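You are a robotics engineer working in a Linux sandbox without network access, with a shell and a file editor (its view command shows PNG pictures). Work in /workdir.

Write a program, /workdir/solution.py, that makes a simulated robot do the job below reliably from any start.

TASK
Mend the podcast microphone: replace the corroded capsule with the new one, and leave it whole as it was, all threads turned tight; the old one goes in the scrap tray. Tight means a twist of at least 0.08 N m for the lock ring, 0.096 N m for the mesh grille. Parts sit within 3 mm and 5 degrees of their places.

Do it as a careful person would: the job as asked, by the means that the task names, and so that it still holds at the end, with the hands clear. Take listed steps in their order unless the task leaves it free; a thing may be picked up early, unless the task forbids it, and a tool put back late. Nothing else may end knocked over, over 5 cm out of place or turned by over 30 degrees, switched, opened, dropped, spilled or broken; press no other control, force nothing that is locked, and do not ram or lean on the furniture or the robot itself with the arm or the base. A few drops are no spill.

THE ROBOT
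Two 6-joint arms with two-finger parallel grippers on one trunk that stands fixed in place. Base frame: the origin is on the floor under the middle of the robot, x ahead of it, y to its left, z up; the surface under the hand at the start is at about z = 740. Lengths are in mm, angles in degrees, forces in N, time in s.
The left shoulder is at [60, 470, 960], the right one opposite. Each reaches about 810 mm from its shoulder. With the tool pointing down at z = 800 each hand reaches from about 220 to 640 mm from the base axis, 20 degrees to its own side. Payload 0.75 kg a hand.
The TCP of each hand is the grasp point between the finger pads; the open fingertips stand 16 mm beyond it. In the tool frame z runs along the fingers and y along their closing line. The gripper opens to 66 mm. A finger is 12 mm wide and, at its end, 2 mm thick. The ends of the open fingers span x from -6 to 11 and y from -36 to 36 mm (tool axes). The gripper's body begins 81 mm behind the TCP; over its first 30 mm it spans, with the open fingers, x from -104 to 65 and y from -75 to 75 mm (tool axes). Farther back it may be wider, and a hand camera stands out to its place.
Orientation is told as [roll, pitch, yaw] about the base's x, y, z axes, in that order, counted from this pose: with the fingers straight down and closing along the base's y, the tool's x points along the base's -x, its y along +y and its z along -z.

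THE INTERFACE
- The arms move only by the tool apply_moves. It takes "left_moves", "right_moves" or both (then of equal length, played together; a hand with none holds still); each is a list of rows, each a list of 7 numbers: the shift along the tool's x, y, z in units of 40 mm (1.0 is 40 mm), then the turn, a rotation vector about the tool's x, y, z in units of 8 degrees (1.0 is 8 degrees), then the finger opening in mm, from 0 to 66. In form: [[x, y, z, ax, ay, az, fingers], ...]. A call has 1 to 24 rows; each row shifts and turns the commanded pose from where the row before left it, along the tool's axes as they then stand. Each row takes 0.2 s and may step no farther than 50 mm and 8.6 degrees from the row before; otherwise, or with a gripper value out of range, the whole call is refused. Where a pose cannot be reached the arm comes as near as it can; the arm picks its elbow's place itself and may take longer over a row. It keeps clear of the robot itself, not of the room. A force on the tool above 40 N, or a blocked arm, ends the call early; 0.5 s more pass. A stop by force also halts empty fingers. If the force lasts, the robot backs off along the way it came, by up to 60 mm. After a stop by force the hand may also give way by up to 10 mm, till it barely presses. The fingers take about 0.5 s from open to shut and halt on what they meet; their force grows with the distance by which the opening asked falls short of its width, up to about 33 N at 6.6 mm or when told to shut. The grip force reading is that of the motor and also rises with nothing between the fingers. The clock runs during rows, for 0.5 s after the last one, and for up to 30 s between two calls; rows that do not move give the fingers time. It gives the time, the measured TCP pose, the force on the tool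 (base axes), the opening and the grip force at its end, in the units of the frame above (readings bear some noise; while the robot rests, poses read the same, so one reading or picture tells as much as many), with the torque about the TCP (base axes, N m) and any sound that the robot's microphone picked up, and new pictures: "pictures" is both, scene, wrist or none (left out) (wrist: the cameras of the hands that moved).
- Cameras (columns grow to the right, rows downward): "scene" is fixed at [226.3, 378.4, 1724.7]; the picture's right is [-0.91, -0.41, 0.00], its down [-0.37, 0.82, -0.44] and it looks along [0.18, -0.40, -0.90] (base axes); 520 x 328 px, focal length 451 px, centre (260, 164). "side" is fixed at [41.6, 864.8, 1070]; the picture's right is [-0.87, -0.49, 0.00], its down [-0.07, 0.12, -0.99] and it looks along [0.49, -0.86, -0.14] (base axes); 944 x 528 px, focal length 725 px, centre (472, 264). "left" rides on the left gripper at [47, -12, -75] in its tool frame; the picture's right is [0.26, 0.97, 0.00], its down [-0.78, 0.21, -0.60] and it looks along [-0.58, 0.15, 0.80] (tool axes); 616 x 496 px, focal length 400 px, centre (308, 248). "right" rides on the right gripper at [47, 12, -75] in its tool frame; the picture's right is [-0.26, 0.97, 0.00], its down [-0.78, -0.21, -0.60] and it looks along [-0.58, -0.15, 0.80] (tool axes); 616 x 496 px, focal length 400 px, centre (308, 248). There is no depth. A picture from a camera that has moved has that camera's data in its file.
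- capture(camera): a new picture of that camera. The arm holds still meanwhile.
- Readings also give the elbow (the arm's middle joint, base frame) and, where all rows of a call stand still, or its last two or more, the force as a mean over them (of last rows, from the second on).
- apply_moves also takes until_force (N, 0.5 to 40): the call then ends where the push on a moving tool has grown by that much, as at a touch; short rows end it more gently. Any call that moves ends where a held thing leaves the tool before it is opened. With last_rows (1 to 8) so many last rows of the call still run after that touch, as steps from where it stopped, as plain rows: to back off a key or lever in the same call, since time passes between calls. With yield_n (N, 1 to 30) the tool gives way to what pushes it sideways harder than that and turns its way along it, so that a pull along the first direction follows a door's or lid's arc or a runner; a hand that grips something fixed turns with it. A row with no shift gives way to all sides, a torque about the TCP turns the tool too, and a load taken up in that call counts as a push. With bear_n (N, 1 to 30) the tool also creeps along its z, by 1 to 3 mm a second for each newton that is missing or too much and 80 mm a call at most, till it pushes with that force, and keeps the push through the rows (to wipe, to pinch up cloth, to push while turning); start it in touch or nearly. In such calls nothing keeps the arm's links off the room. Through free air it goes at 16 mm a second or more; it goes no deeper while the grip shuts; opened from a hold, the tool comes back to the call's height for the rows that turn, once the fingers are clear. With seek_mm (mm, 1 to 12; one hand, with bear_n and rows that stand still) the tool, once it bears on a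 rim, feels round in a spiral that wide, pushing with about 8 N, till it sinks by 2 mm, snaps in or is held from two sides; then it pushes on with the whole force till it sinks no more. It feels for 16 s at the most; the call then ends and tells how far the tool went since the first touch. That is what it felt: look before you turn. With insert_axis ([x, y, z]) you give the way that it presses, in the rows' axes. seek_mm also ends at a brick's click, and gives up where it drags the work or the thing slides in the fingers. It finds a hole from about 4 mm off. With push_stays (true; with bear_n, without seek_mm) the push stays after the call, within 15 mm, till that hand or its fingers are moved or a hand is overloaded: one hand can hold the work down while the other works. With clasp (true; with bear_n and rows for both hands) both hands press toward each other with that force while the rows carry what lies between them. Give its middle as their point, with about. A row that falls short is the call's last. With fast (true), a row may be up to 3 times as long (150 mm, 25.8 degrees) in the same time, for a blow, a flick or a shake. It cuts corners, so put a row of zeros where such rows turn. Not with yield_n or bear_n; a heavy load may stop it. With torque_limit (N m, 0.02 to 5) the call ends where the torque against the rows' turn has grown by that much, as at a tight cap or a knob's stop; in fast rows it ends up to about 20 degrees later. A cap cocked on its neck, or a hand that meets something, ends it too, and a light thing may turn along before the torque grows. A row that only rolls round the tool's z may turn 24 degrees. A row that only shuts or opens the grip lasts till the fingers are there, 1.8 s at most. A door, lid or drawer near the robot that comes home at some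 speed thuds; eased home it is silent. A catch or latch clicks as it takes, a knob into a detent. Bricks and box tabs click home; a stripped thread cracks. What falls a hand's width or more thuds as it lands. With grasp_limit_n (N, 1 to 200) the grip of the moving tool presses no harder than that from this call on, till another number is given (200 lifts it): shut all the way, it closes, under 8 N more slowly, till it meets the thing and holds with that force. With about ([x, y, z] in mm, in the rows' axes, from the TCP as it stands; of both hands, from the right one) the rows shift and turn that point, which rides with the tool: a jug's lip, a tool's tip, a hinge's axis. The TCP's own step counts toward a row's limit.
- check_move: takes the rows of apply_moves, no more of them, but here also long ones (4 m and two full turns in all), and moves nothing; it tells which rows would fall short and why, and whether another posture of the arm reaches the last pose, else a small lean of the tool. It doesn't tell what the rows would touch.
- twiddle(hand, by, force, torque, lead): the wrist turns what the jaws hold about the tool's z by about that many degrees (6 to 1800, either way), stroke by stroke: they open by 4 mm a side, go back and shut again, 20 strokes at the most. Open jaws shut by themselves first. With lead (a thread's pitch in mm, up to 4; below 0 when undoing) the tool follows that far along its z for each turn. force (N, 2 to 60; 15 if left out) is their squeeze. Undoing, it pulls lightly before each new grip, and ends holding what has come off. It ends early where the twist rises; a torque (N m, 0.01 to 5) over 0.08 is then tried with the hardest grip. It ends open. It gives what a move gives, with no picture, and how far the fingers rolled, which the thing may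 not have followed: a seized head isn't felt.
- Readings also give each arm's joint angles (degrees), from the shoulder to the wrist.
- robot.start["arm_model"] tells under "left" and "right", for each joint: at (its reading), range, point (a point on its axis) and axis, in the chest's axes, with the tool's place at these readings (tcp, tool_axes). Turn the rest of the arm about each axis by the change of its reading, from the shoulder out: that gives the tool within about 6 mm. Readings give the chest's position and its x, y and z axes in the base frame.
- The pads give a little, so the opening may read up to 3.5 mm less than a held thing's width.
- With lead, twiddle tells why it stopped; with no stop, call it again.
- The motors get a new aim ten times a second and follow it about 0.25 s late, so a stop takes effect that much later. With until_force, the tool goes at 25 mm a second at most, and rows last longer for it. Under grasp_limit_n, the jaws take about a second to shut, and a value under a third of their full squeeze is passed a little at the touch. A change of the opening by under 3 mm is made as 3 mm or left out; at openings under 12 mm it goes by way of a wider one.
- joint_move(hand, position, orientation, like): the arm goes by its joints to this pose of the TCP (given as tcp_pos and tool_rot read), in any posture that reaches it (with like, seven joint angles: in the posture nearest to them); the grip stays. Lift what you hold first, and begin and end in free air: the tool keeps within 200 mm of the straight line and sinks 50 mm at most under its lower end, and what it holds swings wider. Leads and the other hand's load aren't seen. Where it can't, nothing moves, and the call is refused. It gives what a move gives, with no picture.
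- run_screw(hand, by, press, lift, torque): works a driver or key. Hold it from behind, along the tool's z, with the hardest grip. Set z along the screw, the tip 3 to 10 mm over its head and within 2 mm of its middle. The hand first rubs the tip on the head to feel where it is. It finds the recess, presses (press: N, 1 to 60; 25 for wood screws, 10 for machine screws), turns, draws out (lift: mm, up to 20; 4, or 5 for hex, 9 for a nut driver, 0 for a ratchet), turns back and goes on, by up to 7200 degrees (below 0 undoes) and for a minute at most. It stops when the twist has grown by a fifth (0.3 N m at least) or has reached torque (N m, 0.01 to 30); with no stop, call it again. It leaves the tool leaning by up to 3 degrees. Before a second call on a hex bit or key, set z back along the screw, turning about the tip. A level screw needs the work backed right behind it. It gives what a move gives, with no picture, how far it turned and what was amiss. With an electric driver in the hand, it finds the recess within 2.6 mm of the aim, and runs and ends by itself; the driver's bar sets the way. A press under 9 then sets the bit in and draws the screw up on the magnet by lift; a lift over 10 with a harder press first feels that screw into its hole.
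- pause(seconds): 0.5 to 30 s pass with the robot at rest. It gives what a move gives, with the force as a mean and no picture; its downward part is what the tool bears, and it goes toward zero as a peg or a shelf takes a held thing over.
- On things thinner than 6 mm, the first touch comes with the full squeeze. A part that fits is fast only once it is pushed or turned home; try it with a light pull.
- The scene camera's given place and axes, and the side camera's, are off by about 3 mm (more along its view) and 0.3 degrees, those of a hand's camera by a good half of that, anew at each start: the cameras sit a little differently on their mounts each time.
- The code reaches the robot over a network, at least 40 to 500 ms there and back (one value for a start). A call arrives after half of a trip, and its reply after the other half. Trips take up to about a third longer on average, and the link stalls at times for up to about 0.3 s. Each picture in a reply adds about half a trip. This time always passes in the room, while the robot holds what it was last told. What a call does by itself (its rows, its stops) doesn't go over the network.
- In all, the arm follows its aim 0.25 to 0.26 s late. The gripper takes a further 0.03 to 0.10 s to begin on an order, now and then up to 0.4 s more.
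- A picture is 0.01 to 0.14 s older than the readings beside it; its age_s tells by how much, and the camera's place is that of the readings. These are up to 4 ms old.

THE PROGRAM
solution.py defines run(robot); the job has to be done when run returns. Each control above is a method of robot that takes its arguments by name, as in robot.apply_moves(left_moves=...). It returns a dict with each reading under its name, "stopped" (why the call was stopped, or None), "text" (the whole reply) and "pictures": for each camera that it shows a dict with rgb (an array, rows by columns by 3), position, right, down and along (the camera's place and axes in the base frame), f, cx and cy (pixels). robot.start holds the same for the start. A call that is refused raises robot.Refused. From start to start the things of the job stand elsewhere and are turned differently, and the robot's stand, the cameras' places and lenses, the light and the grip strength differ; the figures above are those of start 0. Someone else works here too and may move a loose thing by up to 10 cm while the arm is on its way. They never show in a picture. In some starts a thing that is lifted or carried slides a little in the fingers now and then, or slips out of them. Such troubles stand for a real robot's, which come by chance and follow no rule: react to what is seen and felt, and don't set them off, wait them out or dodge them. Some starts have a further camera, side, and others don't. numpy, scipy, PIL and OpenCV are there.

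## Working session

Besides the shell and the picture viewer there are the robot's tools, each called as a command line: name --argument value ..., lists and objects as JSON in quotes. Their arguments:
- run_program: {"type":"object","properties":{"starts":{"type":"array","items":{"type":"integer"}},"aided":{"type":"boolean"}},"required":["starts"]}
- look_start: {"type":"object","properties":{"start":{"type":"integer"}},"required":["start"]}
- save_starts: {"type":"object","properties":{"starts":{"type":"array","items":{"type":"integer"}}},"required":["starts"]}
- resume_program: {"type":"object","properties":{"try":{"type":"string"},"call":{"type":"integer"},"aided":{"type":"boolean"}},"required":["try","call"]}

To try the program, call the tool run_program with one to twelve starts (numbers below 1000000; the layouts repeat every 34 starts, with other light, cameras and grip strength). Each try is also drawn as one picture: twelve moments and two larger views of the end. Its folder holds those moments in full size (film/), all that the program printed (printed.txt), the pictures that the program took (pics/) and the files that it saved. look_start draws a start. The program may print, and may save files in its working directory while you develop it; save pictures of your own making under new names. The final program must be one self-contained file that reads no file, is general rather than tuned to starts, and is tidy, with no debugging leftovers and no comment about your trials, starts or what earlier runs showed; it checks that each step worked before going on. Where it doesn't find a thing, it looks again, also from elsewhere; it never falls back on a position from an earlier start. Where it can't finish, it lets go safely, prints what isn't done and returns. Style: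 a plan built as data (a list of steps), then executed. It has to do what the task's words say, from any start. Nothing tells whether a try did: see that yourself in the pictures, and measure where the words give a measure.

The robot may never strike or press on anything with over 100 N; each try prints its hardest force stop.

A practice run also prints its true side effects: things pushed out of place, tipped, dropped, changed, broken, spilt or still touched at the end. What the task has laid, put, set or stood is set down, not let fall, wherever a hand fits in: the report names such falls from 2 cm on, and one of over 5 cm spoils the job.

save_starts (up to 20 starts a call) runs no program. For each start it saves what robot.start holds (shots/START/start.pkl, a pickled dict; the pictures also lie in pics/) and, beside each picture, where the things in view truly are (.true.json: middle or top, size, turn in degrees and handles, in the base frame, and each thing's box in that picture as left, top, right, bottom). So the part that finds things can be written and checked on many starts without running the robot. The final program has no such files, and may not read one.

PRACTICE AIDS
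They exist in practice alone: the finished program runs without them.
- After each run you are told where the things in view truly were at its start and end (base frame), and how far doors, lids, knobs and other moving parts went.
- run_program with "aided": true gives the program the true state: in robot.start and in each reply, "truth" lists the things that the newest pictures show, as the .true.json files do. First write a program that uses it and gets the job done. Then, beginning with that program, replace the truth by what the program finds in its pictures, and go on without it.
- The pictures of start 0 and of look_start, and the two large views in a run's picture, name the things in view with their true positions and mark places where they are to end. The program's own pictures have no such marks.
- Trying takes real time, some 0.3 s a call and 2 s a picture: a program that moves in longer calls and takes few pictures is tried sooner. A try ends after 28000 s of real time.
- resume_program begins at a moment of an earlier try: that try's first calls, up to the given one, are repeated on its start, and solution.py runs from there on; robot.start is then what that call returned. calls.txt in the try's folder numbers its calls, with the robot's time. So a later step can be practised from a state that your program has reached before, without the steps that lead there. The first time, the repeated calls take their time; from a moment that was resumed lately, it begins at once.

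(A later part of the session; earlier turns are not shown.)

```bash
cd /workdir && cat src/30_vision.py src/33_marks.py src/35_shapes.py
```

```text
# ---------------------------------------------------------------- vision

ROUND = np.array([[np.cos(a), np.sin(a), 0.0] for a in np.linspace(0, 2 * np.pi, 120, endpoint=False)])
# A finger in the tool's axes, y counted from its inner face: its corners, and three edges that show.
FINGER = np.array([[x, y, z] for z, xs, ys in ((15.6, (-1.6, 8), (0, 3)), (-46, (-14.6, 21), (0, 27)))
                   for x in xs for y in ys])
PAD = np.array([3.0, 0.0, 8.0])
FINGER_EDGES = np.array([[[-11.22, 0, -30], [-1.58, 0, 15.55]],
                         [[-1.58, 0, 15.55], [7.97, 0, 15.49]],
                         [[7.97, 2.88, 15.49], [14.43, 15.01, -15]]])


class View:
    """A picture with its camera's place, and a mask of what is not hidden by the hand."""

    def __init__(self, picture):
        self.centre = np.array(picture["position"], float)
        self.axes = np.array([picture["right"], picture["down"], picture["along"]], float)
        self.f, self.middle = picture["f"], np.array([picture["cx"], picture["cy"]]) - 0.5
        self.rgb = np.asarray(picture["rgb"], np.uint8)
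        self.tone = cv2.GaussianBlur(np.sqrt(self.rgb.astype(np.float32) + 8) * 16, (0, 0), 0.7)
        self.free = np.zeros(self.rgb.shape[:2], np.uint8)
        self.free[2:-2, 2:-2] = 1

    def project(self, points):
        local = (points - self.centre) @ self.axes.T
        return local[..., :2] / np.maximum(local[..., 2:], 5) * self.f + self.middle

    def unsquashed(self, centre, direction, share):
        """The view in which a thing that is squashed to a share of its width counts as round."""
        view, squash = copy.copy(self), np.eye(3) + (share - 1) * np.outer(direction, direction)
        view.centre, view.axes = centre + np.linalg.solve(squash, self.centre - centre), self.axes @ squash
        return view

    def pick(self, image, pixels):
        index = np.round(pixels).astype(int)
        return image[index[..., 1].clip(0, image.shape[0] - 1), index[..., 0].clip(0, image.shape[1] - 1)]

    def sees(self, pixels):
        return self.pick(self.free, pixels) > 0

    def cover(self, points, margin=0):
        """Mask of the pixels that the convex hull of the points covers."""
        mask = np.zeros_like(self.free)
        hull = cv2.convexHull(self.project(points).round().astype(np.int32))
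        cv2.fillConvexPoly(mask, hull, 1)
        if margin:
            cv2.polylines(mask, [hull], True, int(margin > 0), 2 * abs(margin))
        return mask > 0

    def hide(self, points, margin):
        self.free[self.cover(points, margin)] = 0

    def nearest_edges(self, tone, pixels, normals, reach):
        """For each outline pixel, the distance to the best edge along its normal and that edge's weight."""
        steps = np.arange(-reach - 1, reach + 1.25, 0.5)
        grid = pixels[:, None] + steps[None, :, None] * normals[:, None]
        tangents = (normals[:, ::-1] * [1, -1])[:, None]
        strip = sum(cv2.remap(tone, (grid + k * tangents).astype(np.float32), None, cv2.INTER_LINEAR,
                              borderMode=cv2.BORDER_REPLICATE) for k in (-1.2, 0, 1.2)) / 3
        slope = norm(strip[:, 2:] - strip[:, :-2]) * self.sees(grid[:, 1:-1])
        before, here, after, steps = slope[:, :-2], slope[:, 1:-1], slope[:, 2:], steps[2:-2]
        peaks = here * ((here >= before) & (here > after)) * np.exp(-0.5 * (steps / reach) ** 2)
        best = np.arange(len(pixels)), peaks.argmax(1)
        before, here, after = before[best], here[best] * (peaks[best] > 0), after[best]
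        between = ((after - before) / np.maximum(2 * here - before - after, 1e-3)).clip(-1, 1)
        return steps[best[1]] + 0.25 * between, (here / 8).clip(0, 1) ** 2


def disc(radius):
    return cv2.getStructuringElement(cv2.MORPH_ELLIPSE, (2 * int(round(radius)) + 1,) * 2)


def lathe(profile, origin=0.0, axis=UP):
    """Points on the circles (radius, height) around an axis."""
    return origin + np.concatenate([ROUND * r + UP * z for r, z in profile]) @ swing(UP, axis).T


def along_curve(points, pixels, gap, keep=None):
    """Points gap pixels apart on a closed curve, with their outward normals in the picture."""
    steps = np.roll(pixels, -1, 0) - pixels
    lengths = norm(steps) + 1e-9
    ends = np.r_[0, np.cumsum(lengths)]
    at = np.linspace(0, ends[-1], int(min(ends[-1] / gap, 400)) + 1, endpoint=False)
    i = np.searchsorted(ends, at, "right") - 1
    share = ((at - ends[i]) / lengths[i])[:, None]
    found = points[i] * (1 - share) + np.roll(points, -1, 0)[i] * share
    normals = steps[i][:, ::-1] * [1, -1] / lengths[i, None]
    normals *= np.sign((normals * (pixels[i] - pixels.mean(0))).sum())
    return (found, normals) if keep is None else (found[keep[i]], normals[keep[i]])


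def outline(view, shape, origin, axis, gap):
    """The visible edges of a shape: points in its own frame, and their normals in the picture.

    A shape lists convex turned pieces from the bottom up. Each has a profile and creases
    (radius, height, side), which show on the near side (1), the far side (-1) or all round (0).
    """
    frame = swing(UP, axis)
    eye = frame.T @ (view.centre - origin)
    points, normals, covers, tags = [], [], [], []
    for k, (profile, creases) in reversed(list(enumerate(shape))):
        ring = lathe(profile)
        pixels = view.project(origin + ring @ frame.T)
        hull = cv2.convexHull(pixels.astype(np.float32), returnPoints=False)[:, 0]
        rim = pixels[hull]
        sides = unit((np.roll(rim, -1, 0) - rim)[:, ::-1] * [1, -1])
        sides *= np.sign((sides * (rim - rim.mean(0))).sum())
        own = sides, (sides * rim).sum(1)
        curves = [along_curve(ring[hull], rim, gap)]
        for r, z, side in creases:
            circle = ROUND * r + UP * z
            curves.append(along_curve(circle, view.project(origin + circle @ frame.T), gap,
                                      side * (ROUND @ eye - r) >= 0))
        for is_crease, (curve, across) in enumerate(curves):
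            pixels = view.project(origin + curve @ frame.T)
            shown = np.ones(len(curve), bool)
            for other, offsets in covers:
                shown &= (pixels @ other.T - offsets).max(1) > 1.5
            if is_crease:
                shown &= (pixels @ own[0].T - own[1]).max(1) < -2
            points.append(curve[shown])
            normals.append(across[shown])
            tags.append(np.full(shown.sum(), 10 * k + is_crease))  # DEV
        covers.append(own)
    outline.tags = np.concatenate(tags)  # DEV
    return np.concatenate(points), np.concatenate(normals)


def robust_step(slopes, gaps, strength, reach, change, spread):
    """The step of some unknowns that closes most gaps to the edges, and how uncertain they remain."""
    step = np.zeros(len(spread))
    for width in (1, 0.8, 0.6, 0.4, 0.3, 0.3):
        weights = strength / (1 + ((gaps - slopes @ step) / (reach * width)) ** 2) ** 2 / 4
        normal = slopes.T @ (slopes * weights[:, None]) + np.diag(spread ** -2)
        step = np.linalg.solve(normal, slopes.T @ (weights * gaps) - change / spread ** 2)
    return step, np.sqrt(np.diag(np.linalg.inv(normal)))


class Match:
    """Lays a shape's outline on a picture's edges, shifting it and tilting it about a pivot.

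    spread is how far the guess may be off: three shifts and two tilts, in the axes of frame.
    score is the share of the outline that ends on an edge. A meshed thing is full of edges,
    so there only those count fully that have a smooth surface outside them.
    """

    def __init__(self, view, shape, origin, axis, pivot, spread, meshed=False, frame=np.eye(3)):
        self.view, self.shape, self.spread = view, shape, np.array(spread, float)
        self.guess, self.frame = (origin, axis, pivot), frame
        self.tone, self.meshed = view.tone, meshed
        if meshed:
            top = origin + axis * shape[-1][0][-1][1]
            self.tone = cv2.morphologyEx(view.tone, cv2.MORPH_OPEN, disc(1.3 * view.f / norm(top - view.centre)))
        self.score, self.change, self.doubt = 0.0, np.zeros(5), self.spread
        self.dev = None  # DEV
        for change in self.candidates(6 if meshed else 4):
            score, change, doubt = self.refine(change)
            if score > self.score:
                self.score, self.change, self.doubt = score, change, doubt
                self.dev = self.last  # DEV
        self.origin, self.axis = self.pose(self.change)

    def pose(self, change):
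        origin, axis, pivot = self.guess
        tilt = turned(self.frame[:, :2] @ change[3:])
        return pivot + tilt @ (origin - pivot) + self.frame @ change[:3], tilt @ axis

    def edges(self, change, gap):
        """The outline's pixels and normals, and how the pixels move with the five unknowns."""
        origin, axis = self.pose(change)
        points, normals = outline(self.view, self.shape, origin, axis, gap)
        self.local = points  # DEV
        points = origin + points @ swing(UP, axis).T
        arms = points - self.guess[2] - self.frame @ change[:3]
        pixels = self.view.project(points)
        moves = [*self.frame.T, *(np.radians(np.cross(about, arms)) for about in self.frame.T[:2])]
        return pixels, normals, np.stack([(self.view.project(points + m / 100) - pixels) * 100 for m in moves], -1)

    def candidates(self, count):
        """A few distinct poses that fit roughly, found by a random search on blurred edge maps."""
        view = self.view
        pixels, normals, motion = self.edges(np.zeros(5), 5.0)
        gx, gy = cv2.Sobel(self.tone, -1, 1, 0) / 8, cv2.Sobel(self.tone, -1, 0, 1) / 8
        xx, xy, yy = (gx * gx).sum(2), (gx * gy).sum(2), (gy * gy).sum(2)
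        maps = []
        for c, s in ROUND[:60:6, :2].astype(np.float32):
            across = np.maximum(c * c * xx + 2 * c * s * xy + s * s * yy, 0)
            edge = ((np.sqrt(across) - 1.5 * np.sqrt(abs(xx + yy - across)) - 2) / 10).clip(0, 1) * view.free
            maps.append(np.where(view.free, cv2.GaussianBlur(cv2.dilate(edge, np.ones((3, 3))), (0, 0), 2), 0.2))
        maps = np.array(maps)
        way = np.round(np.arctan2(normals[:, 1], normals[:, 0]) / np.pi * len(maps)).astype(int) % len(maps)
        busy = cv2.GaussianBlur(((np.sqrt(xx + yy) - 3) / 8).clip(0, 1), (0, 0), 1.5)

        def best_first(changes):
            index = (pixels + (changes @ motion.reshape(-1, 5).T).reshape(len(changes), -1, 2)).round().astype(int)
            hits = maps[way, index[..., 1].clip(0, maps.shape[1] - 1), index[..., 0].clip(0, maps.shape[2] - 1)]
            if self.meshed:
                hits = hits * (1 - 0.7 * view.pick(busy, index + 7 * normals))
            return changes[np.argsort(0.003 * ((changes / self.spread) ** 2).sum(1) - hits.mean(1))]

        random = np.random.default_rng(0)
        changes = np.r_[np.zeros((1, 5)), random.normal(size=(4000, 5)) * self.spread * 1.2]
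        for scale in (0.3, 0.12):
            changes = best_first(changes)[:40]
            changes = np.r_[changes, np.repeat(changes, 30, 0) + random.normal(size=(1200, 5)) * self.spread * scale]
        changes, slopes = best_first(changes), (motion * normals[:, :, None]).sum(1)
        while count and len(changes):
            yield changes[0]
            changes, count = changes[abs((changes - changes[0]) @ slopes.T).mean(1) > 3], count - 1

    def refine(self, change):
        change, scores = np.array(change), []
        for reach in (8, 5, 3, 2, 2):
            pixels, normals, motion = self.edges(change, 3.0)
            shown = self.view.sees(pixels)
            if shown.sum() < 12:
                return 0.0, change, self.spread
            pixels, normals, slopes = pixels[shown], normals[shown], (motion * normals[:, :, None]).sum(1)[shown]
            gaps, strength = self.view.nearest_edges(self.tone if reach > 2 else self.view.tone, pixels, normals, reach)
            step, doubt = robust_step(slopes, gaps, strength, reach, change, self.spread)
            change += step
            good = strength * (abs(gaps - slopes @ step) < reach / 2)
            if self.meshed:
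                good = good * (1 - 0.6 * self.view.nearest_edges(self.view.tone, pixels + 6 * normals, normals, 2)[1])
            scores.append(good.mean())
        self.last = dict(U=pixels, N=normals, e=gaps - slopes @ step, good=good, w=strength, K=outline.tags[shown], P=self.local[shown])  # DEV
        return (scores[2] + scores[4]) / 2, change, doubt


CELL = 2.0
GRID = np.stack(np.meshgrid(np.arange(120, 760, CELL), np.arange(-340, 480, CELL), [TABLE_Z], indexing="ij"), -1)[:, :, 0]


def hues(view):
    """Log brightness, yellow against blue, and red against green."""
    r, g, b = np.log(cv2.GaussianBlur(view.rgb.astype(np.float32), (0, 0), 0.8) + 10).transpose(2, 0, 1)
    return (r + g + b) / 3, (r + g) / 2 - b, r - g


def ramp(values, none, full):
    return ((values - none) / (full - none)).clip(0, 1)


def blue_marks(view):
    return ramp(hues(view)[1], -0.4, -1.1)


def red_marks(view):
    _, yellow, red = hues(view)
    return ramp(red - 0.5 * yellow, 0.25, 0.6)


def yellow_marks(view):
    """Yellower than the wood."""
    light, yellow, red = hues(view)
    wood = min(np.percentile(yellow[light >= np.median(light)], 75), 0.45)
    return ramp(yellow - wood, 0.15, 0.33) * ramp(red, 0.6, 0.45)


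def dark_marks(view):
    light, yellow, _ = hues(view)
    return ramp(light - np.percentile(light[view.free > 0], 70), -0.3, -0.7) * ramp(abs(yellow), 0.5, 0.3)


def speckle_marks(view):
    """Fine contrast in all directions, as on mesh and small metal parts."""
    return ramp(np.sqrt(cv2.cornerMinEigenVal(view.tone.mean(2), 5).clip(0)), 1.0, 5.0)


def cell(plan, place):
    return plan[tuple(((place - GRID[0, 0])[:2] / CELL).round().astype(int).clip(0, np.array(plan.shape) - 1))]


def blurred(plan, mm):
    return cv2.GaussianBlur(plan.astype(np.float32), (0, 0), mm / CELL)


def spots(view, thing):
    """Places on the table where a thing's marks stand out from their surroundings, with their strengths."""
    marks, height, size = thing.marks
    pixels = view.project(GRID + UP * height)
    shown = view.sees(pixels)
    plan = view.pick(marks(view), pixels) * shown
    response = blurred(plan, size) - 1.5 * blurred(plan, 2.5 * size) / (blurred(shown, 2.5 * size) + 0.05)
    peaks = (response == cv2.dilate(response, disc(2 * size / CELL))) & (response > 0.04) & shown
    return [(GRID[peaks][i], response[peaks][i]) for i in np.argsort(-response[peaks])]


def bare_table(view, sample):
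    """Which cells of the grid show the bare table top, whose colour most cells of the sample have."""
    pixels = view.project(GRID)
    light, yellow, red = (view.pick(hue, pixels) for hue in hues(view))
    sample = sample & view.sees(pixels)
    if sample.sum() < 500:
        return np.zeros_like(sample)
    sample &= light > np.percentile(light[sample], 75) - 0.5
    light, yellow, red = (hue - np.median(hue[sample]) for hue in (light, yellow, red))
    glare = view.pick(view.rgb[..., 0], pixels) > 245
    bare = view.sees(pixels) & (light > -0.9) & (abs(yellow - 0.05) < 0.19 + 0.08 * glare) & (abs(red) < 0.12 + 0.08 * glare)
    bare &= view.pick(speckle_marks(view), pixels) < 0.15
    _, patches = cv2.connectedComponents(cv2.morphologyEx(bare.astype(np.uint8), cv2.MORPH_OPEN, disc(8 / CELL)))
    return (patches > 0) & (np.bincount(patches.ravel())[patches] * CELL ** 2 > 5000)


# ---------------------------------------------------------------- the things

BODY = [([(54, 1.2), (54, 9), (52.5, 10.5)], []), ([(20.5, 16.2), (20.5, 95)], [])]
THREAD = [([(17.5, 95), (17.5, 103)], [(17.5, 103, 1)])]
NECK = [([(13, 103), (13, 113)], [(13, 113, 1), (9.25, 113, 0)])]
FLANGE = [([(12.55, 8.5), (12.55, 11)], [])]
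HEAD = [(10, 11), (10, 29.5), (9, 30.6)]
OLD_CAPSULE = FLANGE + [(HEAD, [])]
NEW_CAPSULE = FLANGE + [(HEAD, [(10, 29.5, 1), (8.05, 30.6, 0)])]
RING = [([(16.3, 0), (16.3, 13.5)], [(16.3, 13.5, 1), (10.25, 13.5, 1)])]
GRILLE = [([(20.4, 0), (20.4, 51.5), (18.6, 56.2), (15.5, 58)], [(20.4, 15.2, 1)])]
FOAM = [([(25.7, 0), (27.5, 3), (27.5, 46), (26.6, 50.5), (24.1, 54.3), (20.3, 56.9), (15.8, 57.8)], [])]


def raised(shape, by):
    return [([(r, z + by) for r, z in profile], [(r, z + by, side) for r, z, side in creases])
            for profile, creases in shape]


class Part:
    """A round part that stands upright.

    marks names what shows it in a picture, at which height and over what radius. seat is the height
    of its foot on the microphone, and rise how far it stands above that. hold is the height of the
    TCP above its foot in a grip; width and squeeze belong to that grip. tight is its thread's least twist.
    """

    def __init__(self, name, shape, marks, seat, hold, width, squeeze, tight=None):
        self.name, self.shape, self.marks = name, shape, marks
        self.seat, self.hold, self.width, self.squeeze, self.tight = seat, hold, width, squeeze, tight
        self.meshed, self.soft = shape is GRILLE, shape is FOAM
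        self.place, self.rise = None, 0.0

    @property
    def height(self):
        return self.shape[-1][0][-1][1]

    @property
    def profile(self):
        return [point for profile, _ in self.shape for point in profile]

    def fills(self, opening):
        return abs(opening - self.width) < 4

    def tip(self, tilt=0.0, inset=PAD[0]):
        """Its foot and axis in the axes of a tool that grips it with that tilt, inset from the roll axis."""
        axis = turned([0, tilt, 0]) @ -UP
        return np.array([[inset, 0, PAD[2]] - axis * (self.hold - PAD[2]), axis])

    def distance(self, points):
        """How far the points stay from it."""
        across, height = norm(flat(points - self.place)), points[..., 2] - self.place[2]
        return np.min([np.maximum(across - max(profile)[0], height - profile[-1][1]) for profile, _ in self.shape], 0)


class Microphone(Part):
    """The body with whatever parts are on it."""

    def __init__(self, parts):
        super().__init__("microphone", BODY, None, seat=0, hold=92, width=40, squeeze=30)
        self.parts = parts
        self.rebuild()

    def add(self, part, rise):
        self.parts += [] if part in self.parts else [part]
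        part.place, part.rise = None, rise
        self.rebuild()

    def remove(self, part):
        self.parts.remove(part)
        self.rebuild()

    def rebuild(self):
        shapes = [raised(part.shape, part.seat + part.rise) for part in self.parts]
        if len(shapes) > 2:
            self.shape = BODY + sum(shapes[2:], [])
        elif len(shapes) == 2:
            (_, (head, creases)), ring = shapes
            self.shape = BODY + THREAD + ring + [([(head[0][0], ring[0][0][1][1])] + head[1:], creases)]
        else:
            self.shape = BODY + THREAD + NECK + sum(shapes, [])
        self.meshed = len(shapes) == 3
        self.marks = (blue_marks, 136, 18) if len(shapes) == 4 else (dark_marks, 10, 35)


class Tray:
    """The yellow scrap tray."""
    name, size, height, floor = "scrap tray", np.array([112.0, 82.0]), 26.0, 4.0

    def __init__(self):
        self.place, self.axes = None, np.eye(3)

    def distance(self, points):
        local = (points - self.place) @ self.axes
        return np.maximum((abs(local[..., :2]) - self.size / 2).max(-1), local[..., 2] - self.height)

    def spot(self, view):
        """Lays its rectangle on the yellow in a picture. What is hidden or black counts neither for nor against it."""
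        pixels = view.project(GRID + UP * 0.6 * self.height)
        yellow = view.pick(yellow_marks(view), pixels)
        votes = ((2 * yellow - 1) * view.sees(pixels) * (1 - view.pick(dark_marks(view), pixels))).astype(np.float32)
        patch, fits = GRID[:71, :71] - GRID[35, 35], []
        for axes in [turned(UP * yaw) for yaw in range(0, 180, 6)]:
            inside = (abs(patch @ axes)[..., :2] < self.size / 2).all(-1)
            share = blurred(cv2.filter2D(votes, -1, inside / inside.sum()), 4)
            fits.append((share.max(), GRID.reshape(-1, 3)[share.argmax()], axes))
        share, place, axes = max(fits, key=lambda fit: fit[0])
        log("  tray", place, turn_of(axes), float(share))  # DEV
        if share > 0.5:
            self.place, self.axes = place, axes
        return share > 0.5
```

```bash
cd /workdir && cat src/40_hand.py src/50_bench.py
```

```text
# ---------------------------------------------------------------- hands

class Hand(Arm):
    """An arm with its camera and the part that it holds."""

    def __init__(self, robot, name):
        super().__init__(robot, name)
        view = View(robot.capture(camera=name)["pictures"][name])
        self.lens = view.axes @ self.axes
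        self.told_mount = self.mount = self.axes.T @ (view.centre - self.p)
        self.mounts = []
        self.lean_doubt = 3.0
        self.held, self.parked = None, False

    @property
    def tool(self):
        return self.axes @ self.error(self.q[5])

    @property
    def tilt(self):
        return np.degrees(np.arctan2(-self.tip[1, 0], -self.tip[1, 2]))

    def picture(self):
        view = View(self.robot.capture(camera=self.name)["pictures"][self.name])
        if self.width > 65 and len(self.mounts) < 5:
            self.find_mount(view)
        view.centre, view.axes = self.p + self.tool @ self.mount, self.lens @ self.tool.T
        return view

    def mask(self, view):
        """Hides the fingers and what they hold."""
        for side in (-1, 1):
            view.hide(self.p + (FINGER + [0, self.width / 2, 0]) * [1, side, 1] @ self.tool.T, 5)
        if self.held:
            view.hide(lathe(self.held.profile, *self.tip_pose(self.q)[:2]), 5)
        return view

    def find_mount(self, view):
        """Learns where the camera sits on the hand from the edges of the open fingers."""
        ends = np.concatenate([(FINGER_EDGES + [0, 33, 0]) * [1, side, 1] for side in (-1, 1)])
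        ways = np.repeat(ends[:, 1] - ends[:, 0], 14, 0)
        points = np.repeat(ends[:, 0], 14, 0) + ways * np.tile(np.linspace(0.12, 0.88, 14), len(ends))[:, None]
        view.centre, view.axes = self.told_mount.copy(), self.lens
        for reach in (18, 12, 8, 5, 3, 2):
            pixels = view.project(points)
            normals = unit(view.project(points + ways / 10) - pixels)[:, ::-1] * [1, -1]
            gaps, strength = view.nearest_edges(view.tone, pixels, normals, reach)
            slopes = np.stack([((view.project(points - e / 100) - pixels) * normals).sum(1) * 100 for e in np.eye(3)], 1)
            step, _ = robust_step(slopes, gaps, strength, reach, view.centre - self.told_mount, np.full(3, 2.0))
            view.centre += step
        if (strength * (abs(gaps - slopes @ step) < 1)).mean() > 0.5:
            self.mounts.append(view.centre)
            self.mount = np.median(self.mounts, 0)

    def fit(self, view, thing, guess, spread):
        return Match(view, thing.shape, guess, UP, self.p, (spread, spread, 3, self.lean_doubt, self.lean_doubt), thing.meshed)

    def sight(self, thing, spread, view=None):
        """Corrects a thing's place from a picture. A tall thing, being upright, also corrects the skew."""
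        view = view or self.mask(self.picture())
        match = self.fit(view, thing, thing.place, spread)
        seen(self, view, thing, match)  # DEV
        if match.score < 0.5:
            return False
        thing.place = match.origin + (match.axis - UP) * thing.height
        if thing.height > 100 and match.doubt[3:].max() < 0.28 * self.lean_doubt and not self.held:
            fix = swing(match.axis, UP)
            thing.place = self.p + fix @ (match.origin - self.p)
            self.correct(fix)
            self.lean_doubt = 0.7
        return True

    def correct(self, fix):
        """Notes that the hand is truly turned by fix, in the base's axes, from what was thought."""
        wrist = self.chain.forward(np.r_[self.q[:5], 0])[1]
        self.skew = wrist.T @ fix @ wrist @ self.skew

    def close_on(self, part, foot, squeeze):
        """Shuts the fingers on a part that stands between them. Tells whether they hold it."""
        self.grip(part.width - 1 if part.soft else 0.0, squeeze)
        show(self, "grip " + part.name)  # DEV
        if not part.fills(self.width):
            self.grip(66.0)
            return False
        point, axis = np.array([foot - self.p, UP]) @ self.tool * [1, 0, 1]
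        self.held, self.tip = part, np.array([point, unit(axis)])
        return True

    def let_go(self):
        """Takes the load off the fingers and opens them."""
        part, self.held = self.held, None
        self.relax()
        self.grip(min(66.0, part.width + 17))

    def send(self, orders, **options):
        reason = super().send(orders, **options)
        if self.held and ("left the tool" in str(reason) or not self.held.fills(self.width)):
            raise Slipped("the %s has slipped from the fingers" % self.held.name)
        return reason

    def check_hold(self, view):
        """Measures how the held part sits between the fingers."""
        part, best = self.held, None
        shares = (0.94, 0.9, 0.98, 0.86, 0.82) if part.soft else (1,)
        for spread, share in [(spread, share) for spread in ((2, 0.5, 3, 0.5, 2), (4, 0.5, 6, 0.5, 9)) for share in shares]:
            match = Match(view.unsquashed(self.p, self.tool[:, 1], share), part.shape, *self.tip_pose(self.q)[:2],
                          self.p + self.tool @ PAD, spread, part.meshed, self.tool)
            best = match if best is None or match.score > best.score else best
            if best.score > (0.5 if part.meshed else 0.75):
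                break
        seen(self, view, part, best, True)  # DEV
        if best.score > 0.4:
            self.tip = np.array([best.origin - self.p, best.axis]) @ self.tool
        elif part.soft and part.marks[0](view)[view.cover(lathe(part.profile, *self.tip_pose(self.q)[:2]))].mean() < 0.4:
            raise Slipped("the %s has slipped from the fingers" % part.name)


# ---------------------------------------------------------------- the bench

HOUSING = np.array([[x, y, z] for x in np.linspace(-104, 65, 9) for y in np.linspace(-75, 75, 7)
                    for z in (-81, -110, -140, -170, -200) if abs(y) < 40 or abs(x) < 45])
SPINS = (0, 25, -25, 50, -50, 75, -75, 100, -100, 130, -130)
TILTS = range(0, 36, 5)
HANDY_REACH = 545.0


class Bench:
    """Knows where things stand, finds them again and takes the hands to them."""

    def __init__(self, robot):
        self.robot = robot
        self.left, self.right = self.hands = Hand(robot, "left"), Hand(robot, "right")
        self.foam = Part("foam windscreen", FOAM, (blue_marks, 29, 18), seat=107, hold=41, width=52, squeeze=12)
        self.grille = Part("mesh grille", GRILLE, (speckle_marks, 40, 14), seat=95, hold=35, width=40, squeeze=18, tight=0.096)
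        self.ring = Part("lock ring", RING, (red_marks, 8, 12), seat=105, hold=18, width=32, squeeze=15, tight=0.08)
        self.old = Part("corroded capsule", OLD_CAPSULE, (speckle_marks, 22, 7), seat=104, hold=31, width=19, squeeze=15)
        self.new = Part("new capsule", NEW_CAPSULE, (speckle_marks, 27, 6), seat=104, hold=31, width=19, squeeze=15)
        self.mic = Microphone([self.old, self.ring, self.grille, self.foam])
        self.tray = Tray()
        self.idle_twists = []
        self.table, self.bare = np.ones(GRID.shape[:2], bool), np.zeros(GRID.shape[:2], bool)

    def standing(self, *but):
        things = self.mic, self.tray, self.foam, self.grille, self.ring, self.old, self.new
        return [thing for thing in things if thing.place is not None and thing not in but]

    def scene(self):
        return View(self.robot.capture(camera="scene")["pictures"]["scene"])

    # -------- getting about

    def above(self, place):
        """The point over a place at which a tip clears everything on the table."""
        return np.r_[place[:2], max(place[2], TABLE_Z + self.mic.height + 14)]

    def rise(self, hand):
        """Draws the hand straight up, as far as it reaches, till it is clear."""
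        place, lean, _ = hand.tip_pose(hand.goal)
        lowest = place[2] if hand.held else hand.p[2] - 18
        lift = self.above(flat(place))[2] - lowest
        path = [hand.posture(place + UP * z, hand.goal[5], lean, hand.goal) for z in np.arange(lift, 0, -15)[::-1]]
        path = [q for q in path if q is not None]
        if lift > 3 and path:
            hand.follow(path, ease=False)

    def travel(self, hand, place, spin=0.0, tip=None):
        """Takes a tip to a place by way of free air, with the other hand out of the way."""
        for other in self.hands:
            if other is not hand:
                self.park(other)
        if tip is None and norm(place - hand.at) < 15:
            hand.move(place, pace=8)
            return
        self.rise(hand)
        hand.parked = False
        if tip is not None:
            hand.tip = tip
        if not hand.held:
            hand.opening = 66.0
        hand.move(self.above(place), place, spin=spin, pace=28)

    def park(self, hand):
        if not hand.parked:
            self.rise(hand)
            hand.tip = hand.tip if hand.held else BARE_TIP
            hand.move(hand.chain.shoulder * [1, 1.25, 0] + [230, 0, TABLE_Z + 270], spin=0)
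            hand.parked = True

    def stance(self, hand, part, place, tilt):
        """The least spin with which a hand reaches a part at a place and keeps clear of the rest, or None."""
        tip = part.tip(tilt)
        fingers = np.concatenate([(np.linspace(FINGER[:4], FINGER[4:], 5).reshape(-1, 3) + [0, part.width / 2 + 9, 0]) * [1, side, 1]
                                  for side in (-1, 1)])
        others = [thing for thing in self.standing(part) if norm(flat(thing.place - place)) > 15]
        for spin in SPINS:
            q = hand.posture(place, spin, tip=tip)
            if q is None or q[2] < 30 or hand.posture(self.above(place), spin, near=q, tip=tip) is None:
                continue
            tcp, axes, _ = hand.chain.forward(q)
            if all(thing.distance(tcp + points @ axes.T).min() > gap for thing in others
                   for points, gap in ((HOUSING, 14), (fingers, 5))):
                return spin
        return None

    def tilt_for(self, hand, part, *places):
        """The least tilt of the grip with which a hand can carry a part between the places, or None."""
        return next((tilt for tilt in TILTS if all(self.stance(hand, part, p, tilt) is not None for p in places)), None)

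    def overlook(self, hand, place, least_tilt=0, spin=0.0, distance=370.0):
        """A wide picture of a place from above."""
        aim = hand.mount + distance * unit(hand.lens[2] - 0.2 * hand.lens[1])
        for tilt in range(least_tilt, 46, 5):
            axis = turned([0, tilt, 0]) @ -UP
            q = hand.posture(place, spin, tip=np.array([aim, axis]))
            if q is not None:
                tip = np.array([PAD, axis])
                station = self.above(hand.chain.forward(q, PAD)[0] - UP * 35) + UP * 35
                if hand.posture(station, spin, tip=tip) is not None:
                    held_tip = hand.tip
                    self.travel(hand, station, spin, tip)
                    hand.tip = held_tip if hand.held else tip
                    break
        return hand.mask(hand.picture())

    # -------- finding things

    def recognise(self, hand, view, thing):
        """Looks for a thing anywhere on the table in a hand's picture."""
        size = thing.marks[2]
        if thing is not self.mic:
            self.note_bare(view)
        around = self.table if thing is self.mic else blurred(self.bare, 25)
        guesses = [place for place, _ in spots(view, thing) if cell(around, place) > 0.3
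                   and all(other.distance(place) > 0 for other in self.standing(thing))]
        matches = [hand.fit(view, thing, place, 2 + 0.3 * size) for place in guesses[:3]]
        for match in matches:  # DEV
            seen(hand, view, thing, match)  # DEV
        best = max(matches, key=lambda match: match.score, default=None)
        if best is None or best.score < 0.45:
            return False
        thing.place = best.origin
        return True

    def search(self, hand, thing):
        """Looks for a thing around its last place, where the scene camera suggests it, and then all over the table."""
        def places():
            if thing.place is not None:
                yield from ((thing.place, spin) for spin in (0, 50))
            hints = [place for place, _ in spots(self.scene(), thing) if cell(blurred(self.bare, 25), place) > 0.35
                     and all(other.distance(place) > 10 for other in self.standing(thing))]
            yield from ((place, 0) for place in hints[:3])
            yield from ((place, spin) for spin in (0, 40) for place in self.lookouts())

        for place, spin in places():
            if self.recognise(hand, self.overlook(hand, place, spin=spin), thing):
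                return
        raise Trouble("the %s is nowhere to be seen" % thing.name)

    def find_tray(self, hand):
        """Looks for the tray from the hand, from the scene camera, and then from all over the table."""
        def views():
            if self.tray.place is not None:
                yield self.overlook(hand, self.tray.place)
            self.park(hand)
            yield self.scene()
            yield from (self.overlook(hand, place) for place in self.lookouts())

        if not any(self.tray.spot(view) for view in views()):
            raise Trouble("the scrap tray is nowhere to be seen")

    def lookouts(self):
        return GRID[60::75, 50::75][self.table[60::75, 50::75]]

    def align(self, hand):
        """Learns how the hand is truly turned, by a slanting look at the microphone from afar."""
        view = self.overlook(hand, self.mic.place + UP * 40, least_tilt=15)
        sighted = copy.copy(self.mic)
        if hand.sight(sighted, 15, view):
            seen_at, known_at = flat(sighted.place - hand.p), flat(self.mic.place - hand.p)
            if angle(seen_at, known_at) < 9 and abs(norm(seen_at) - norm(known_at)) < 15:
                hand.correct(swing(seen_at, known_at))
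        log("align", hand.name, turn_of(hand.skew), hand.mount, len(hand.mounts))  # DEV

    def note_bare(self, view):
        self.bare |= bare_table(view, self.bare | (abs(norm(GRID - self.mic.place) - 110) < 40))
        if self.bare.mean() > 0.1:
            self.table = cv2.dilate(self.bare.astype(np.uint8), disc(60 / CELL)) > 0

    def room(self, *but):
        """For each cell of the grid, how far it is from anything that stands on the table, and from its edge."""
        bare = self.bare.copy()
        for thing in but:
            bare |= thing.distance(GRID) < 25
        room = cv2.distanceTransform(bare.astype(np.uint8), cv2.DIST_L2, 5) * CELL
        return np.min([room] + [thing.distance(flat(GRID) + UP * (thing.place[2] + 1)) - 8 for thing in self.standing(*but)], 0)

    def berth(self):
        """Where the microphone is worked on: where it stands, or the nearest free place within handy reach."""
        mic, shoulder = self.mic, self.left.chain.shoulder
        if norm(flat(mic.place - shoulder)) < HANDY_REACH + 12:
            return mic.place
        cost = norm(GRID - mic.place) + 9 * (norm(flat(GRID - shoulder)) - HANDY_REACH).clip(0) + 2 * (75 - self.room(mic)).clip(0)
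        return mic.place + flat(GRID.reshape(-1, 3)[cost.argmin()] - mic.place)

    def free_spot(self, hand, taker):
        """The handiest bare spot where one hand can stand the part that it holds and the taker can pick it up."""
        part, berth = hand.held, self.berth()
        room = np.minimum(self.room(), np.minimum(norm(GRID - berth), norm(GRID - self.mic.place)) - 90)
        reaches = np.array([norm(flat(GRID - each.chain.shoulder)) for each in (hand, taker)])
        cost = norm(GRID - berth) + 3 * (abs(reaches - 420) - 100).clip(0).max(0) + 8 * (55 - room).clip(0)
        cost[room < max(part.profile)[0] + 6] = np.inf
        while cost.min() < np.inf:
            spot = GRID.reshape(-1, 3)[cost.argmin()]
            if self.stance(hand, part, spot, hand.tilt) is not None and self.tilt_for(taker, part, spot) is not None:
                return spot
            cost[(norm(GRID - spot) < 25) | (reaches.max(0) > 700)] = np.inf
        raise Trouble("there is no room for the %s" % part.name)
```

```bash
cd /workdir && cat src/60_job.py; cat dev/build.sh dev/dbg.py dev/sum.sh dev/brief.sh dev/ed.py
```

```text
# ---------------------------------------------------------------- handling

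THREAD_LENGTH = 3.0
PITCH = 1.0
STROKE = 160.0
HARDEST = 200


class Handling(Bench):
    """Picking up, setting down, and taking parts off the microphone and putting them on."""

    def approach(self, hand, part, tilt, inset=PAD[0]):
        """Brings the open fingers just over a part. Tells whether it still stands where it stood."""
        thing = self.mic if part in self.mic.parts else part
        before = thing.place
        spin = self.stance(hand, part, self.foot(part), tilt) or 0.0
        self.travel(hand, thing.place + UP * (thing.height - part.hold + 28), spin, part.tip(tilt, inset))
        if not hand.sight(thing, 6):
            self.search(hand, thing)
            return False
        return norm(flat(thing.place - before)) < 8

    def foot(self, part):
        return self.mic.place + UP * (part.seat + part.rise) if part in self.mic.parts else part.place

    def grasp(self, hand, part, squeeze):
        """Centres the fingers round a part that is under or between them and shuts them."""
        thing = self.mic if part in self.mic.parts else part
        hand.opening = min(66.0, part.width + 17)
        if norm(self.foot(part) - hand.at) > 8:
            hand.move(np.r_[thing.place[:2], hand.at[2]], self.foot(part) + UP * 2, pace=8)
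        if not hand.sight(thing, 3) or norm(self.foot(part) - hand.at) > 12:
            return False
        hand.settle(self.foot(part), 0.9, 1.3)
        return hand.close_on(part, self.foot(part), squeeze)

    def pick(self, hand, part, tilt):
        if self.approach(hand, part, tilt) and self.grasp(hand, part, part.squeeze):
            part.place = None
            hand.move(hand.at + UP * 25, pace=8)
            hand.check_hold(hand.picture())

    def lower(self, hand, base, height, lowest, lag=2.5):
        """Sinks the held part over a base point in short steps till it is held up. Gives the height reached."""
        while height > lowest and hand.at[2] - base[2] < height + lag:
            height -= 4
            hand.move(base + UP * height, pace=2, ease=False)
            log("  down %d" % height, hand.at - base)  # DEV
        return hand.at[2] - base[2]

    def hover(self, hand, place, height):
        """Brings the held part upright over a place, and gives the picture from there."""
        for _ in range(3):
            tip = hand.tip
            self.travel(hand, place + UP * height, self.stance(hand, hand.held, place, hand.tilt) or 0.0)
            view = hand.picture()
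            hand.check_hold(view)
            if angle(tip[1], hand.tip[1]) < 4:
                break
        return hand.mask(view)

    def set_down(self, hand, place, clear=8):
        """Stands the held part at a place. Keeps hold of it if something is in the way."""
        part = hand.held
        self.hover(hand, place, 36)
        hand.move(place + UP * clear, pace=5, ease=False)
        if self.lower(hand, place, clear, -4 if part.soft else -12) > 11:
            self.bare &= norm(GRID - place) > 30
            return
        part.place = hand.at
        hand.let_go()
        hand.sight(part, 3)
        show(hand, "set down", part.name, "micro")  # DEV

    def take_off(self, part, tilt):
        """Lifts the top part off the microphone, unless the microphone comes along."""
        hand, mic = self.left, self.mic
        if not (self.approach(hand, part, tilt) and self.grasp(hand, part, part.squeeze)):
            return
        start = hand.at
        mic.remove(part)
        hand.move(start + UP * 12, pace=2)
        view = hand.mask(hand.picture())
        stays, comes = (Match(view, BODY, place, UP, hand.p, (2, 2, 0.5, 0.3, 0.3)).score
                        for place in (mic.place, mic.place + hand.at - start))
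        show(hand, "lift stays %.2f comes %.2f" % (stays, comes), "micro", part.name)  # DEV
        if comes > stays:
            mic.add(part, part.rise)
            hand.move(start - UP, pace=2)
            hand.let_go()
            part.rise = max(0.0, part.rise - PITCH)
            return
        hand.move(np.r_[start[:2], mic.place[2] + mic.height + 8], pace=3)

    def put_on(self, part):
        """Lowers the held part onto the microphone, starting afresh where it catches."""
        hand, mic = self.left, self.mic
        rise = THREAD_LENGTH if part.tight else 0.0
        rest, before = part.seat + rise, mic.place
        view = self.hover(hand, mic.place + UP * rest, mic.height + 12 - rest)
        if not hand.sight(mic, 3, view) or norm(mic.place - before) > 8:
            self.search(hand, mic)
            return
        height = mic.height + 3
        for attempt in range(10):
            base = mic.place + 0.25 * attempt * ROUND[attempt * 46 % len(ROUND)]
            hand.settle(base + UP * height, 0.7, 1.5)
            height = self.lower(hand, base, height, rest - 8, 7 if part.soft else 2.5)
            if height < rest + 2:
                mic.add(part, rise)
                hand.let_go()
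                show(hand, "put on", part.name, "micro")  # DEV
                return
            show(hand, "CAUGHT", part.name, "micro")  # DEV
            height += 4
            hand.move(base + UP * height, pace=3)
            view = hand.picture()
            hand.check_hold(view)
            hand.sight(mic, 3, hand.mask(view))
        self.set_down(hand, self.free_spot(hand, hand))

    def gauge(self, part):
        """How far the microphone's top part stands above its seat, or None if it does not show there."""
        hand, mic = self.left, self.mic
        view = hand.mask(hand.picture())
        if not hand.sight(mic, 3, view):
            return None
        match = hand.fit(view, part, self.foot(part), 1.0)
        seen(hand, view, part, match)  # DEV
        log("rise", float(match.origin[2] - mic.place[2] - part.seat))  # DEV
        return match.origin[2] - mic.place[2] - part.seat if match.score > 0.4 else None

    def pass_on(self, part, place, hands):
        """One move toward having a part in one of the hands, gripped so that it can be stood at a place.

        Gives that hand once it is so.
        """
        holder = next((hand for hand in self.hands if hand.held is part), None)
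        if holder in hands and self.stance(holder, part, place, holder.tilt) is not None:
            return holder
        if holder:
            taker = min(hands, key=lambda hand: norm(place - hand.chain.shoulder))
            self.set_down(holder, self.free_spot(holder, taker))
            return None
        able = [self.left] if part in self.mic.parts else self.hands
        ways = [(hand, self.tilt_for(hand, part, self.foot(part), place)) for hand in able if hand in hands]
        ways = [way for way in ways if way[1] is not None] or [(hand, self.tilt_for(hand, part, self.foot(part))) for hand in able]
        hand, tilt = min(ways, key=lambda way: 90 if way[1] is None else way[1])
        log("way", part.name, hand.name, tilt)  # DEV
        if tilt is None:
            raise Trouble("no hand gets at the %s" % part.name)
        if part in self.mic.parts:
            self.take_off(part, tilt)
        else:
            if hand.lean_doubt > 1:
                self.align(hand)
            self.pick(hand, part, tilt)
        return None

    def bite(self, part, spin):
        """Grips a threaded part for a stroke, and presses so that the microphone does not turn along."""
        hand = self.left
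        hand.tip = part.tip(0, 1.2)
        place, lean, _ = hand.tip_pose(hand.q)
        if (norm(place - self.foot(part)) > 8 or angle(lean, UP) > 4) and not self.approach(hand, part, 0, 1.2):
            return False
        hand.roll(spin)
        self.idle_twists.append(abs(hand.twist))
        if not self.grasp(hand, part, HARDEST):
            self.rise(hand)
            return False
        hand.move(hand.at - UP * 5, ease=False)
        return True

    def turn_home(self, part):
        """One tightening stroke, in ever shorter steps toward the thread's end. Gives the twist reached."""
        hand, idle, twists = self.left, np.median(self.idle_twists), [0.0] * 3
        while hand.goal[5] > -STROKE and np.mean(twists[-2:]) < 0.2 and twists[-1] < 0.28 and sum(twists[-12:]) < 1.7:
            step = 2.0 if max(twists[-2:]) > 0.06 else max(8.0, 360 * (part.rise / PITCH - 0.4))
            before = hand.goal[5]
            stopped = hand.roll(max(before - step, -STROKE), 7, **({"torque_limit": 0.02} if step > 8 else {}))
            part.rise = max(0.0, part.rise - (before - hand.goal[5]) / 360 * PITCH)
            twists.append(0.07 if stopped else hand.twist - idle)
            if stopped:
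                hand.move(hand.at - UP * 5, ease=False)
        log("  idle %.3f twists" % idle, " ".join("%d" % (100 * t) for t in twists[3:]))  # DEV
        return np.mean(twists[-3:]) if hand.goal[5] > -STROKE else 0.0


# ---------------------------------------------------------------- the steps

def tries(count, failure):
    """Runs a loop that many times, and then gives up."""
    yield from range(count)
    raise Trouble(failure)


class Job(Handling):
    """The steps of the repair. Each goes on from the state that it finds and checks its outcome."""

    def survey(self, mic):
        for hand in self.hands:
            self.park(hand)
            hand.picture()
        view, hand = self.scene(), self.left
        mic.place = next((place for place, _ in spots(view, mic)), None)
        for _ in tries(4, "the microphone does not show clearly"):
            if mic.place is not None:
                self.align(hand)
                self.travel(hand, mic.place + UP * (mic.height + 25) + 30 * unit(flat(hand.p - mic.place)), tip=self.foam.tip(5))
                if hand.sight(mic, 10):
                    break
            self.search(hand, mic)
        self.align(hand)
        self.note_bare(view)
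        self.tray.spot(view)
        for side in (-50, 20):
            toward = turned(UP * side) @ unit(flat(hand.chain.shoulder - mic.place))
            self.note_bare(self.overlook(hand, mic.place + 130 * toward))
        if self.tray.place is None:
            self.find_tray(hand)
        self.search(hand, self.new)

    def draw_near(self, mic):
        hand = self.left
        for _ in tries(5, "the microphone cannot be brought within reach"):
            berth = self.berth()
            if berth is mic.place:
                return
            tilt = self.tilt_for(hand, mic, mic.place, mic.place + UP * 90)
            if tilt is not None and self.approach(hand, mic, tilt) and self.grasp(hand, mic, mic.squeeze):
                hand.move(hand.at + UP * 14, berth + UP * 14, pace=5)
                show(hand, "carried", "micro")  # DEV
                self.lower(hand, berth, 14, -8)
                mic.place = hand.at
                hand.let_go()
                hand.sight(mic, 5)
                show(hand, "moved", "micro")  # DEV

    def unscrew(self, part):
        hand = self.left
        for _ in tries(12, "the %s does not come loose" % part.name):
            if part.rise >= THREAD_LENGTH:
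                return
            if self.bite(part, -STROKE):
                hand.roll(STROKE, 12)
                self.idle_twists.append(abs(hand.twist))
                self.mic.add(part, min(THREAD_LENGTH, part.rise + (hand.q[5] + STROKE) / 360 * PITCH))
                hand.let_go()
                show(hand, "undone", "micro", part.name)  # DEV

    def set_aside(self, part):
        hand = self.left
        for _ in tries(8, "the %s cannot be set aside" % part.name):
            if part in self.mic.parts:
                if part.tight:
                    self.unscrew(part)
                self.pass_on(part, self.foot(part), [hand])
            elif hand.held:
                self.set_down(hand, self.free_spot(hand, hand))
            else:
                return

    def scrap(self, part):
        tray = self.tray
        self.find_tray(self.left)
        for _ in tries(12, "the %s cannot be brought to the tray" % part.name):
            if part.place is not None and tray.distance(part.place) < 0:
                return
            hand = self.pass_on(part, tray.place + UP * tray.height, self.hands)
            if hand:
                self.set_down(hand, tray.place + UP * tray.floor, tray.height)
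                self.find_tray(hand)

    def fit(self, part):
        mic = self.mic
        for _ in tries(14, "the %s does not go on" % part.name):
            if part not in mic.parts:
                if self.pass_on(part, mic.place + UP * part.seat, [self.left]):
                    self.put_on(part)
                continue
            rise = self.gauge(part)
            if rise is not None and rise < part.rise + 1.8:
                return
            raise Trouble("the %s does not sit right" % part.name)

    def tighten(self, part):
        for _ in tries(12, "the %s does not get tight" % part.name):
            if self.bite(part, STROKE):
                twist = self.turn_home(part)
                self.mic.rebuild()
                self.left.let_go()
                show(self.left, "stroke %.2f" % twist, "micro", part.name)  # DEV
                if twist > 1.3 * part.tight:
                    break
        if (self.gauge(part) or 0.0) > 1.5:
            raise Trouble("the %s binds before it is down" % part.name)

    def withdraw(self, _):
        for hand in self.hands:
            if hand.held:
                self.set_down(hand, self.free_spot(hand, hand))
            self.park(hand)

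    def recover(self):
        for hand in self.hands:
            if hand.held:
                part, hand.held = hand.held, None
                part.place = flat(hand.at) + UP * TABLE_Z
                hand.grip(66.0)
                self.park(hand)  # DEV
                log("FELL", tr(self.robot.capture(camera="scene")))  # DEV
                self.search(hand, part)


PLAN = [
    ("look over the bench", Job.survey, "mic"),
    ("pull off the foam windscreen", Job.set_aside, "foam"),
    ("bring the microphone within reach", Job.draw_near, "mic"),
    ("unscrew the mesh grille", Job.unscrew, "grille"),
    ("set the mesh grille aside", Job.set_aside, "grille"),
    ("unscrew the lock ring", Job.unscrew, "ring"),
    ("set the lock ring aside", Job.set_aside, "ring"),
    ("put the corroded capsule in the scrap tray", Job.scrap, "old"),
    ("put the new capsule in", Job.fit, "new"),
    ("put the lock ring on", Job.fit, "ring"),
    ("tighten the lock ring", Job.tighten, "ring"),
    ("put the mesh grille on", Job.fit, "grille"),
    ("tighten the mesh grille", Job.tighten, "grille"),
    ("push the foam windscreen on", Job.fit, "foam"),
    ("take the hands away", Job.withdraw, "mic"),
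]


def run(robot):
    job = Job(robot)
    for number, (words, step, name) in enumerate(PLAN):
        log("==", words, "t%d" % job.left.reply["time"])  # DEV
        try:
            for _ in tries(4, "the %s keeps slipping" % getattr(job, name).name):
                try:
                    step(job, getattr(job, name))
                    break
                except Slipped:
                    show(job.left, "SLIPPED", "micro", getattr(job, name).name)  # DEV
                    job.recover()
        except (Trouble, robot.Refused) as trouble:
            log("TROUBLE", trouble)  # DEV
            print("Stopped, because %s. Not done: %s." % (trouble, "; ".join(words for words, _, _ in PLAN[number:])))
            return
    print("The microphone is mended.")
cd /workdir
if [ "$1" = final ]; then cat src/*.py | grep -v '# DEV' > solution.py
elif [ -n "$1" ]; then cat src/*.py dev/dbg.py dev/$1.py > solution.py; else cat src/*.py dev/dbg.py > solution.py; fi
python3 -m py_compile solution.py; python3 -m pyflakes solution.py 2>/dev/null | grep -v 'imported but\|redefinition'


# ---- development only
import builtins, pickle
from PIL import Image
np.set_printoptions(precision=1, suppress=True, linewidth=220)
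_f = open('log.txt', 'w')
def log(*a): builtins.print(*[('%.2f' % x if isinstance(x, float) else '[' + ' '.join('%.1f' % y for y in x) + ']' if isinstance(x, (np.ndarray, list)) and np.ndim(x) == 1 else x) for x in a], file=_f, flush=True)
def truth(d, name):
    for x in d.get('truth', []):
        if name in x['name'] and 'centre' in x and 'holder' not in x['name']: return x
def tr(d, *names):
    X = [(n, truth(d, n)) for n in names or ('micro', 'new', 'corr', 'ring', 'grille', 'foam')]
    return 'T ' + ' | '.join('%s %g %g %g y%d t%d' % (n, *x['centre'], x.get('yaw', 0), x.get('tilt', 0)) for n, x in X if x)
def show(h, tag, *names):
    p, lean, _ = h.tip_pose(h.goal); d = h.reply
    log(tag, 't%d' % d['time'], 'at', h.at, 'miss', h.at - p, 'spin %d' % h.q[5], 'F', d[h.name + '_contact_force'], 'tw', h.twist, 'w %.1f' % h.width, d['stopped'] or '', *[l for l in d['text'].split('\n') if 'sound' in l.lower() or 'hear' in l],
        tr(h.robot.capture(camera=h.name), *names) if names and 'truth' in h.robot.start else '')
SIDE = False
def draw(v, ms, k=2):
    im = cv2.resize(v.rgb, None, fx=k, fy=k, interpolation=cv2.INTER_CUBIC)
    for m in ms:
        if m.dev:
            for u, g in zip(m.dev['U'], m.dev['good']): cv2.circle(im, tuple(((u + .5) * k - .5).round().astype(int).tolist()), 1, (0, 255, 0) if g > .4 else (255, 0, 255), -1)
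    return im
def cut(v,m):
    d=m.dev; lo,hi=d['U'].min(0),d['U'].max(0); c=lo+hi; h=(hi-lo).max()+30
    return np.array(Image.fromarray(draw(v,[m])).crop((int(c[0]-h),int(c[1]-h),int(c[0]+h),int(c[1]+h))))
_n = [0]
def seen(h, v, thing, m, held=False):
    _n[0] += 1
    if held: log('  #%d hold' % _n[0], thing.name, (m.origin - h.p) @ h.tool, np.degrees(m.axis @ h.tool)[:2], 'd', m.change, 'score', float(m.score))
    else: log('  #%d see' % _n[0], thing.name, m.origin + (m.axis - UP) * thing.height, 'd', m.change, 'score', float(m.score), 'dbt', float(m.doubt[3:].max()))
    if m.dev: Image.fromarray(cut(v, m)).resize((360, 360)).save('m%03d.jpg' % _n[0], quality=90)
cd /workdir; n=$(ls -d runs/* | tail -1 | cut -d/ -f2 | cut -d_ -f1); for d in $(ls -d runs/${1:-$n}_* | sort -V); do echo "## $d $(tail -1 $d/calls.txt)"; sh dev/brief.sh $d | grep -E 'STOPPED|SLIPPED|FELL|CAUGHT|TROUBLE|stroke 0\.[0-9]*[1-9]|^rise|ODD' | sed 's/; the commanded pose is now the measured one//; s/^\(stroke [0-9.]*\) .*T mic[a-z]* \(.*\) t.* |.*/\1 \2/' | cut -c1-200 | awk '/^rise|^stroke/{printf "%s; ",$0; next}{print}'; echo; done
cd /workdir; d=${1:-$(ls -d runs/* | tail -1)}; cut -c1-220 $d/log.txt | sed 's/ miss .* w / w /; s/microphone/mic/; s/foam windscreen/foam/; s/mesh grille/grille/; s/lock ring/ring/; s/corroded capsule/old/; s/new capsule/new/'
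import os; os.chdir('/workdir')
def sub(f,a,b):
    import glob; f=glob.glob('src/%s_*'%f)[0] if isinstance(f,int) else f
    s=open(f).read(); assert a in s,(f,a); open(f,'w').write(s.replace(a,b))
def between(f,a,b,new):
    import glob; f=glob.glob('src/%s_*'%f)[0] if isinstance(f,int) else f
    s=open(f).read(); i=s.index(a); j=s.index(b,i+1) if b else len(s); open(f,'w').write(s[:i]+new+s[j:])
```

```bash
cd /workdir; ls runs | tail -40; ls shots | wc -l; nproc; free -g
```

```text
011_start0
012_start0
012_start29
014_start0
014_start34
014_start9
015_start0
016_start0
017_start0
018_start0
019_start0
020_start0
021_start0
022_start0
023_start0
024_start0
025_start0
026_start0
027_start0
028_start1
029_start1
030_start1
031_start1
032_start2
032_start4
032_start9
033_start10
033_start11
033_start12
033_start13
033_start14
033_start2
033_start3
033_start4
033_start5
033_start6
033_start7
033_start8
034_start6
035_start0
54
2
               total        used        free      shared  buff/cache   available
Mem:               3           0           3           0           0           3
Swap:              0           0           0
```

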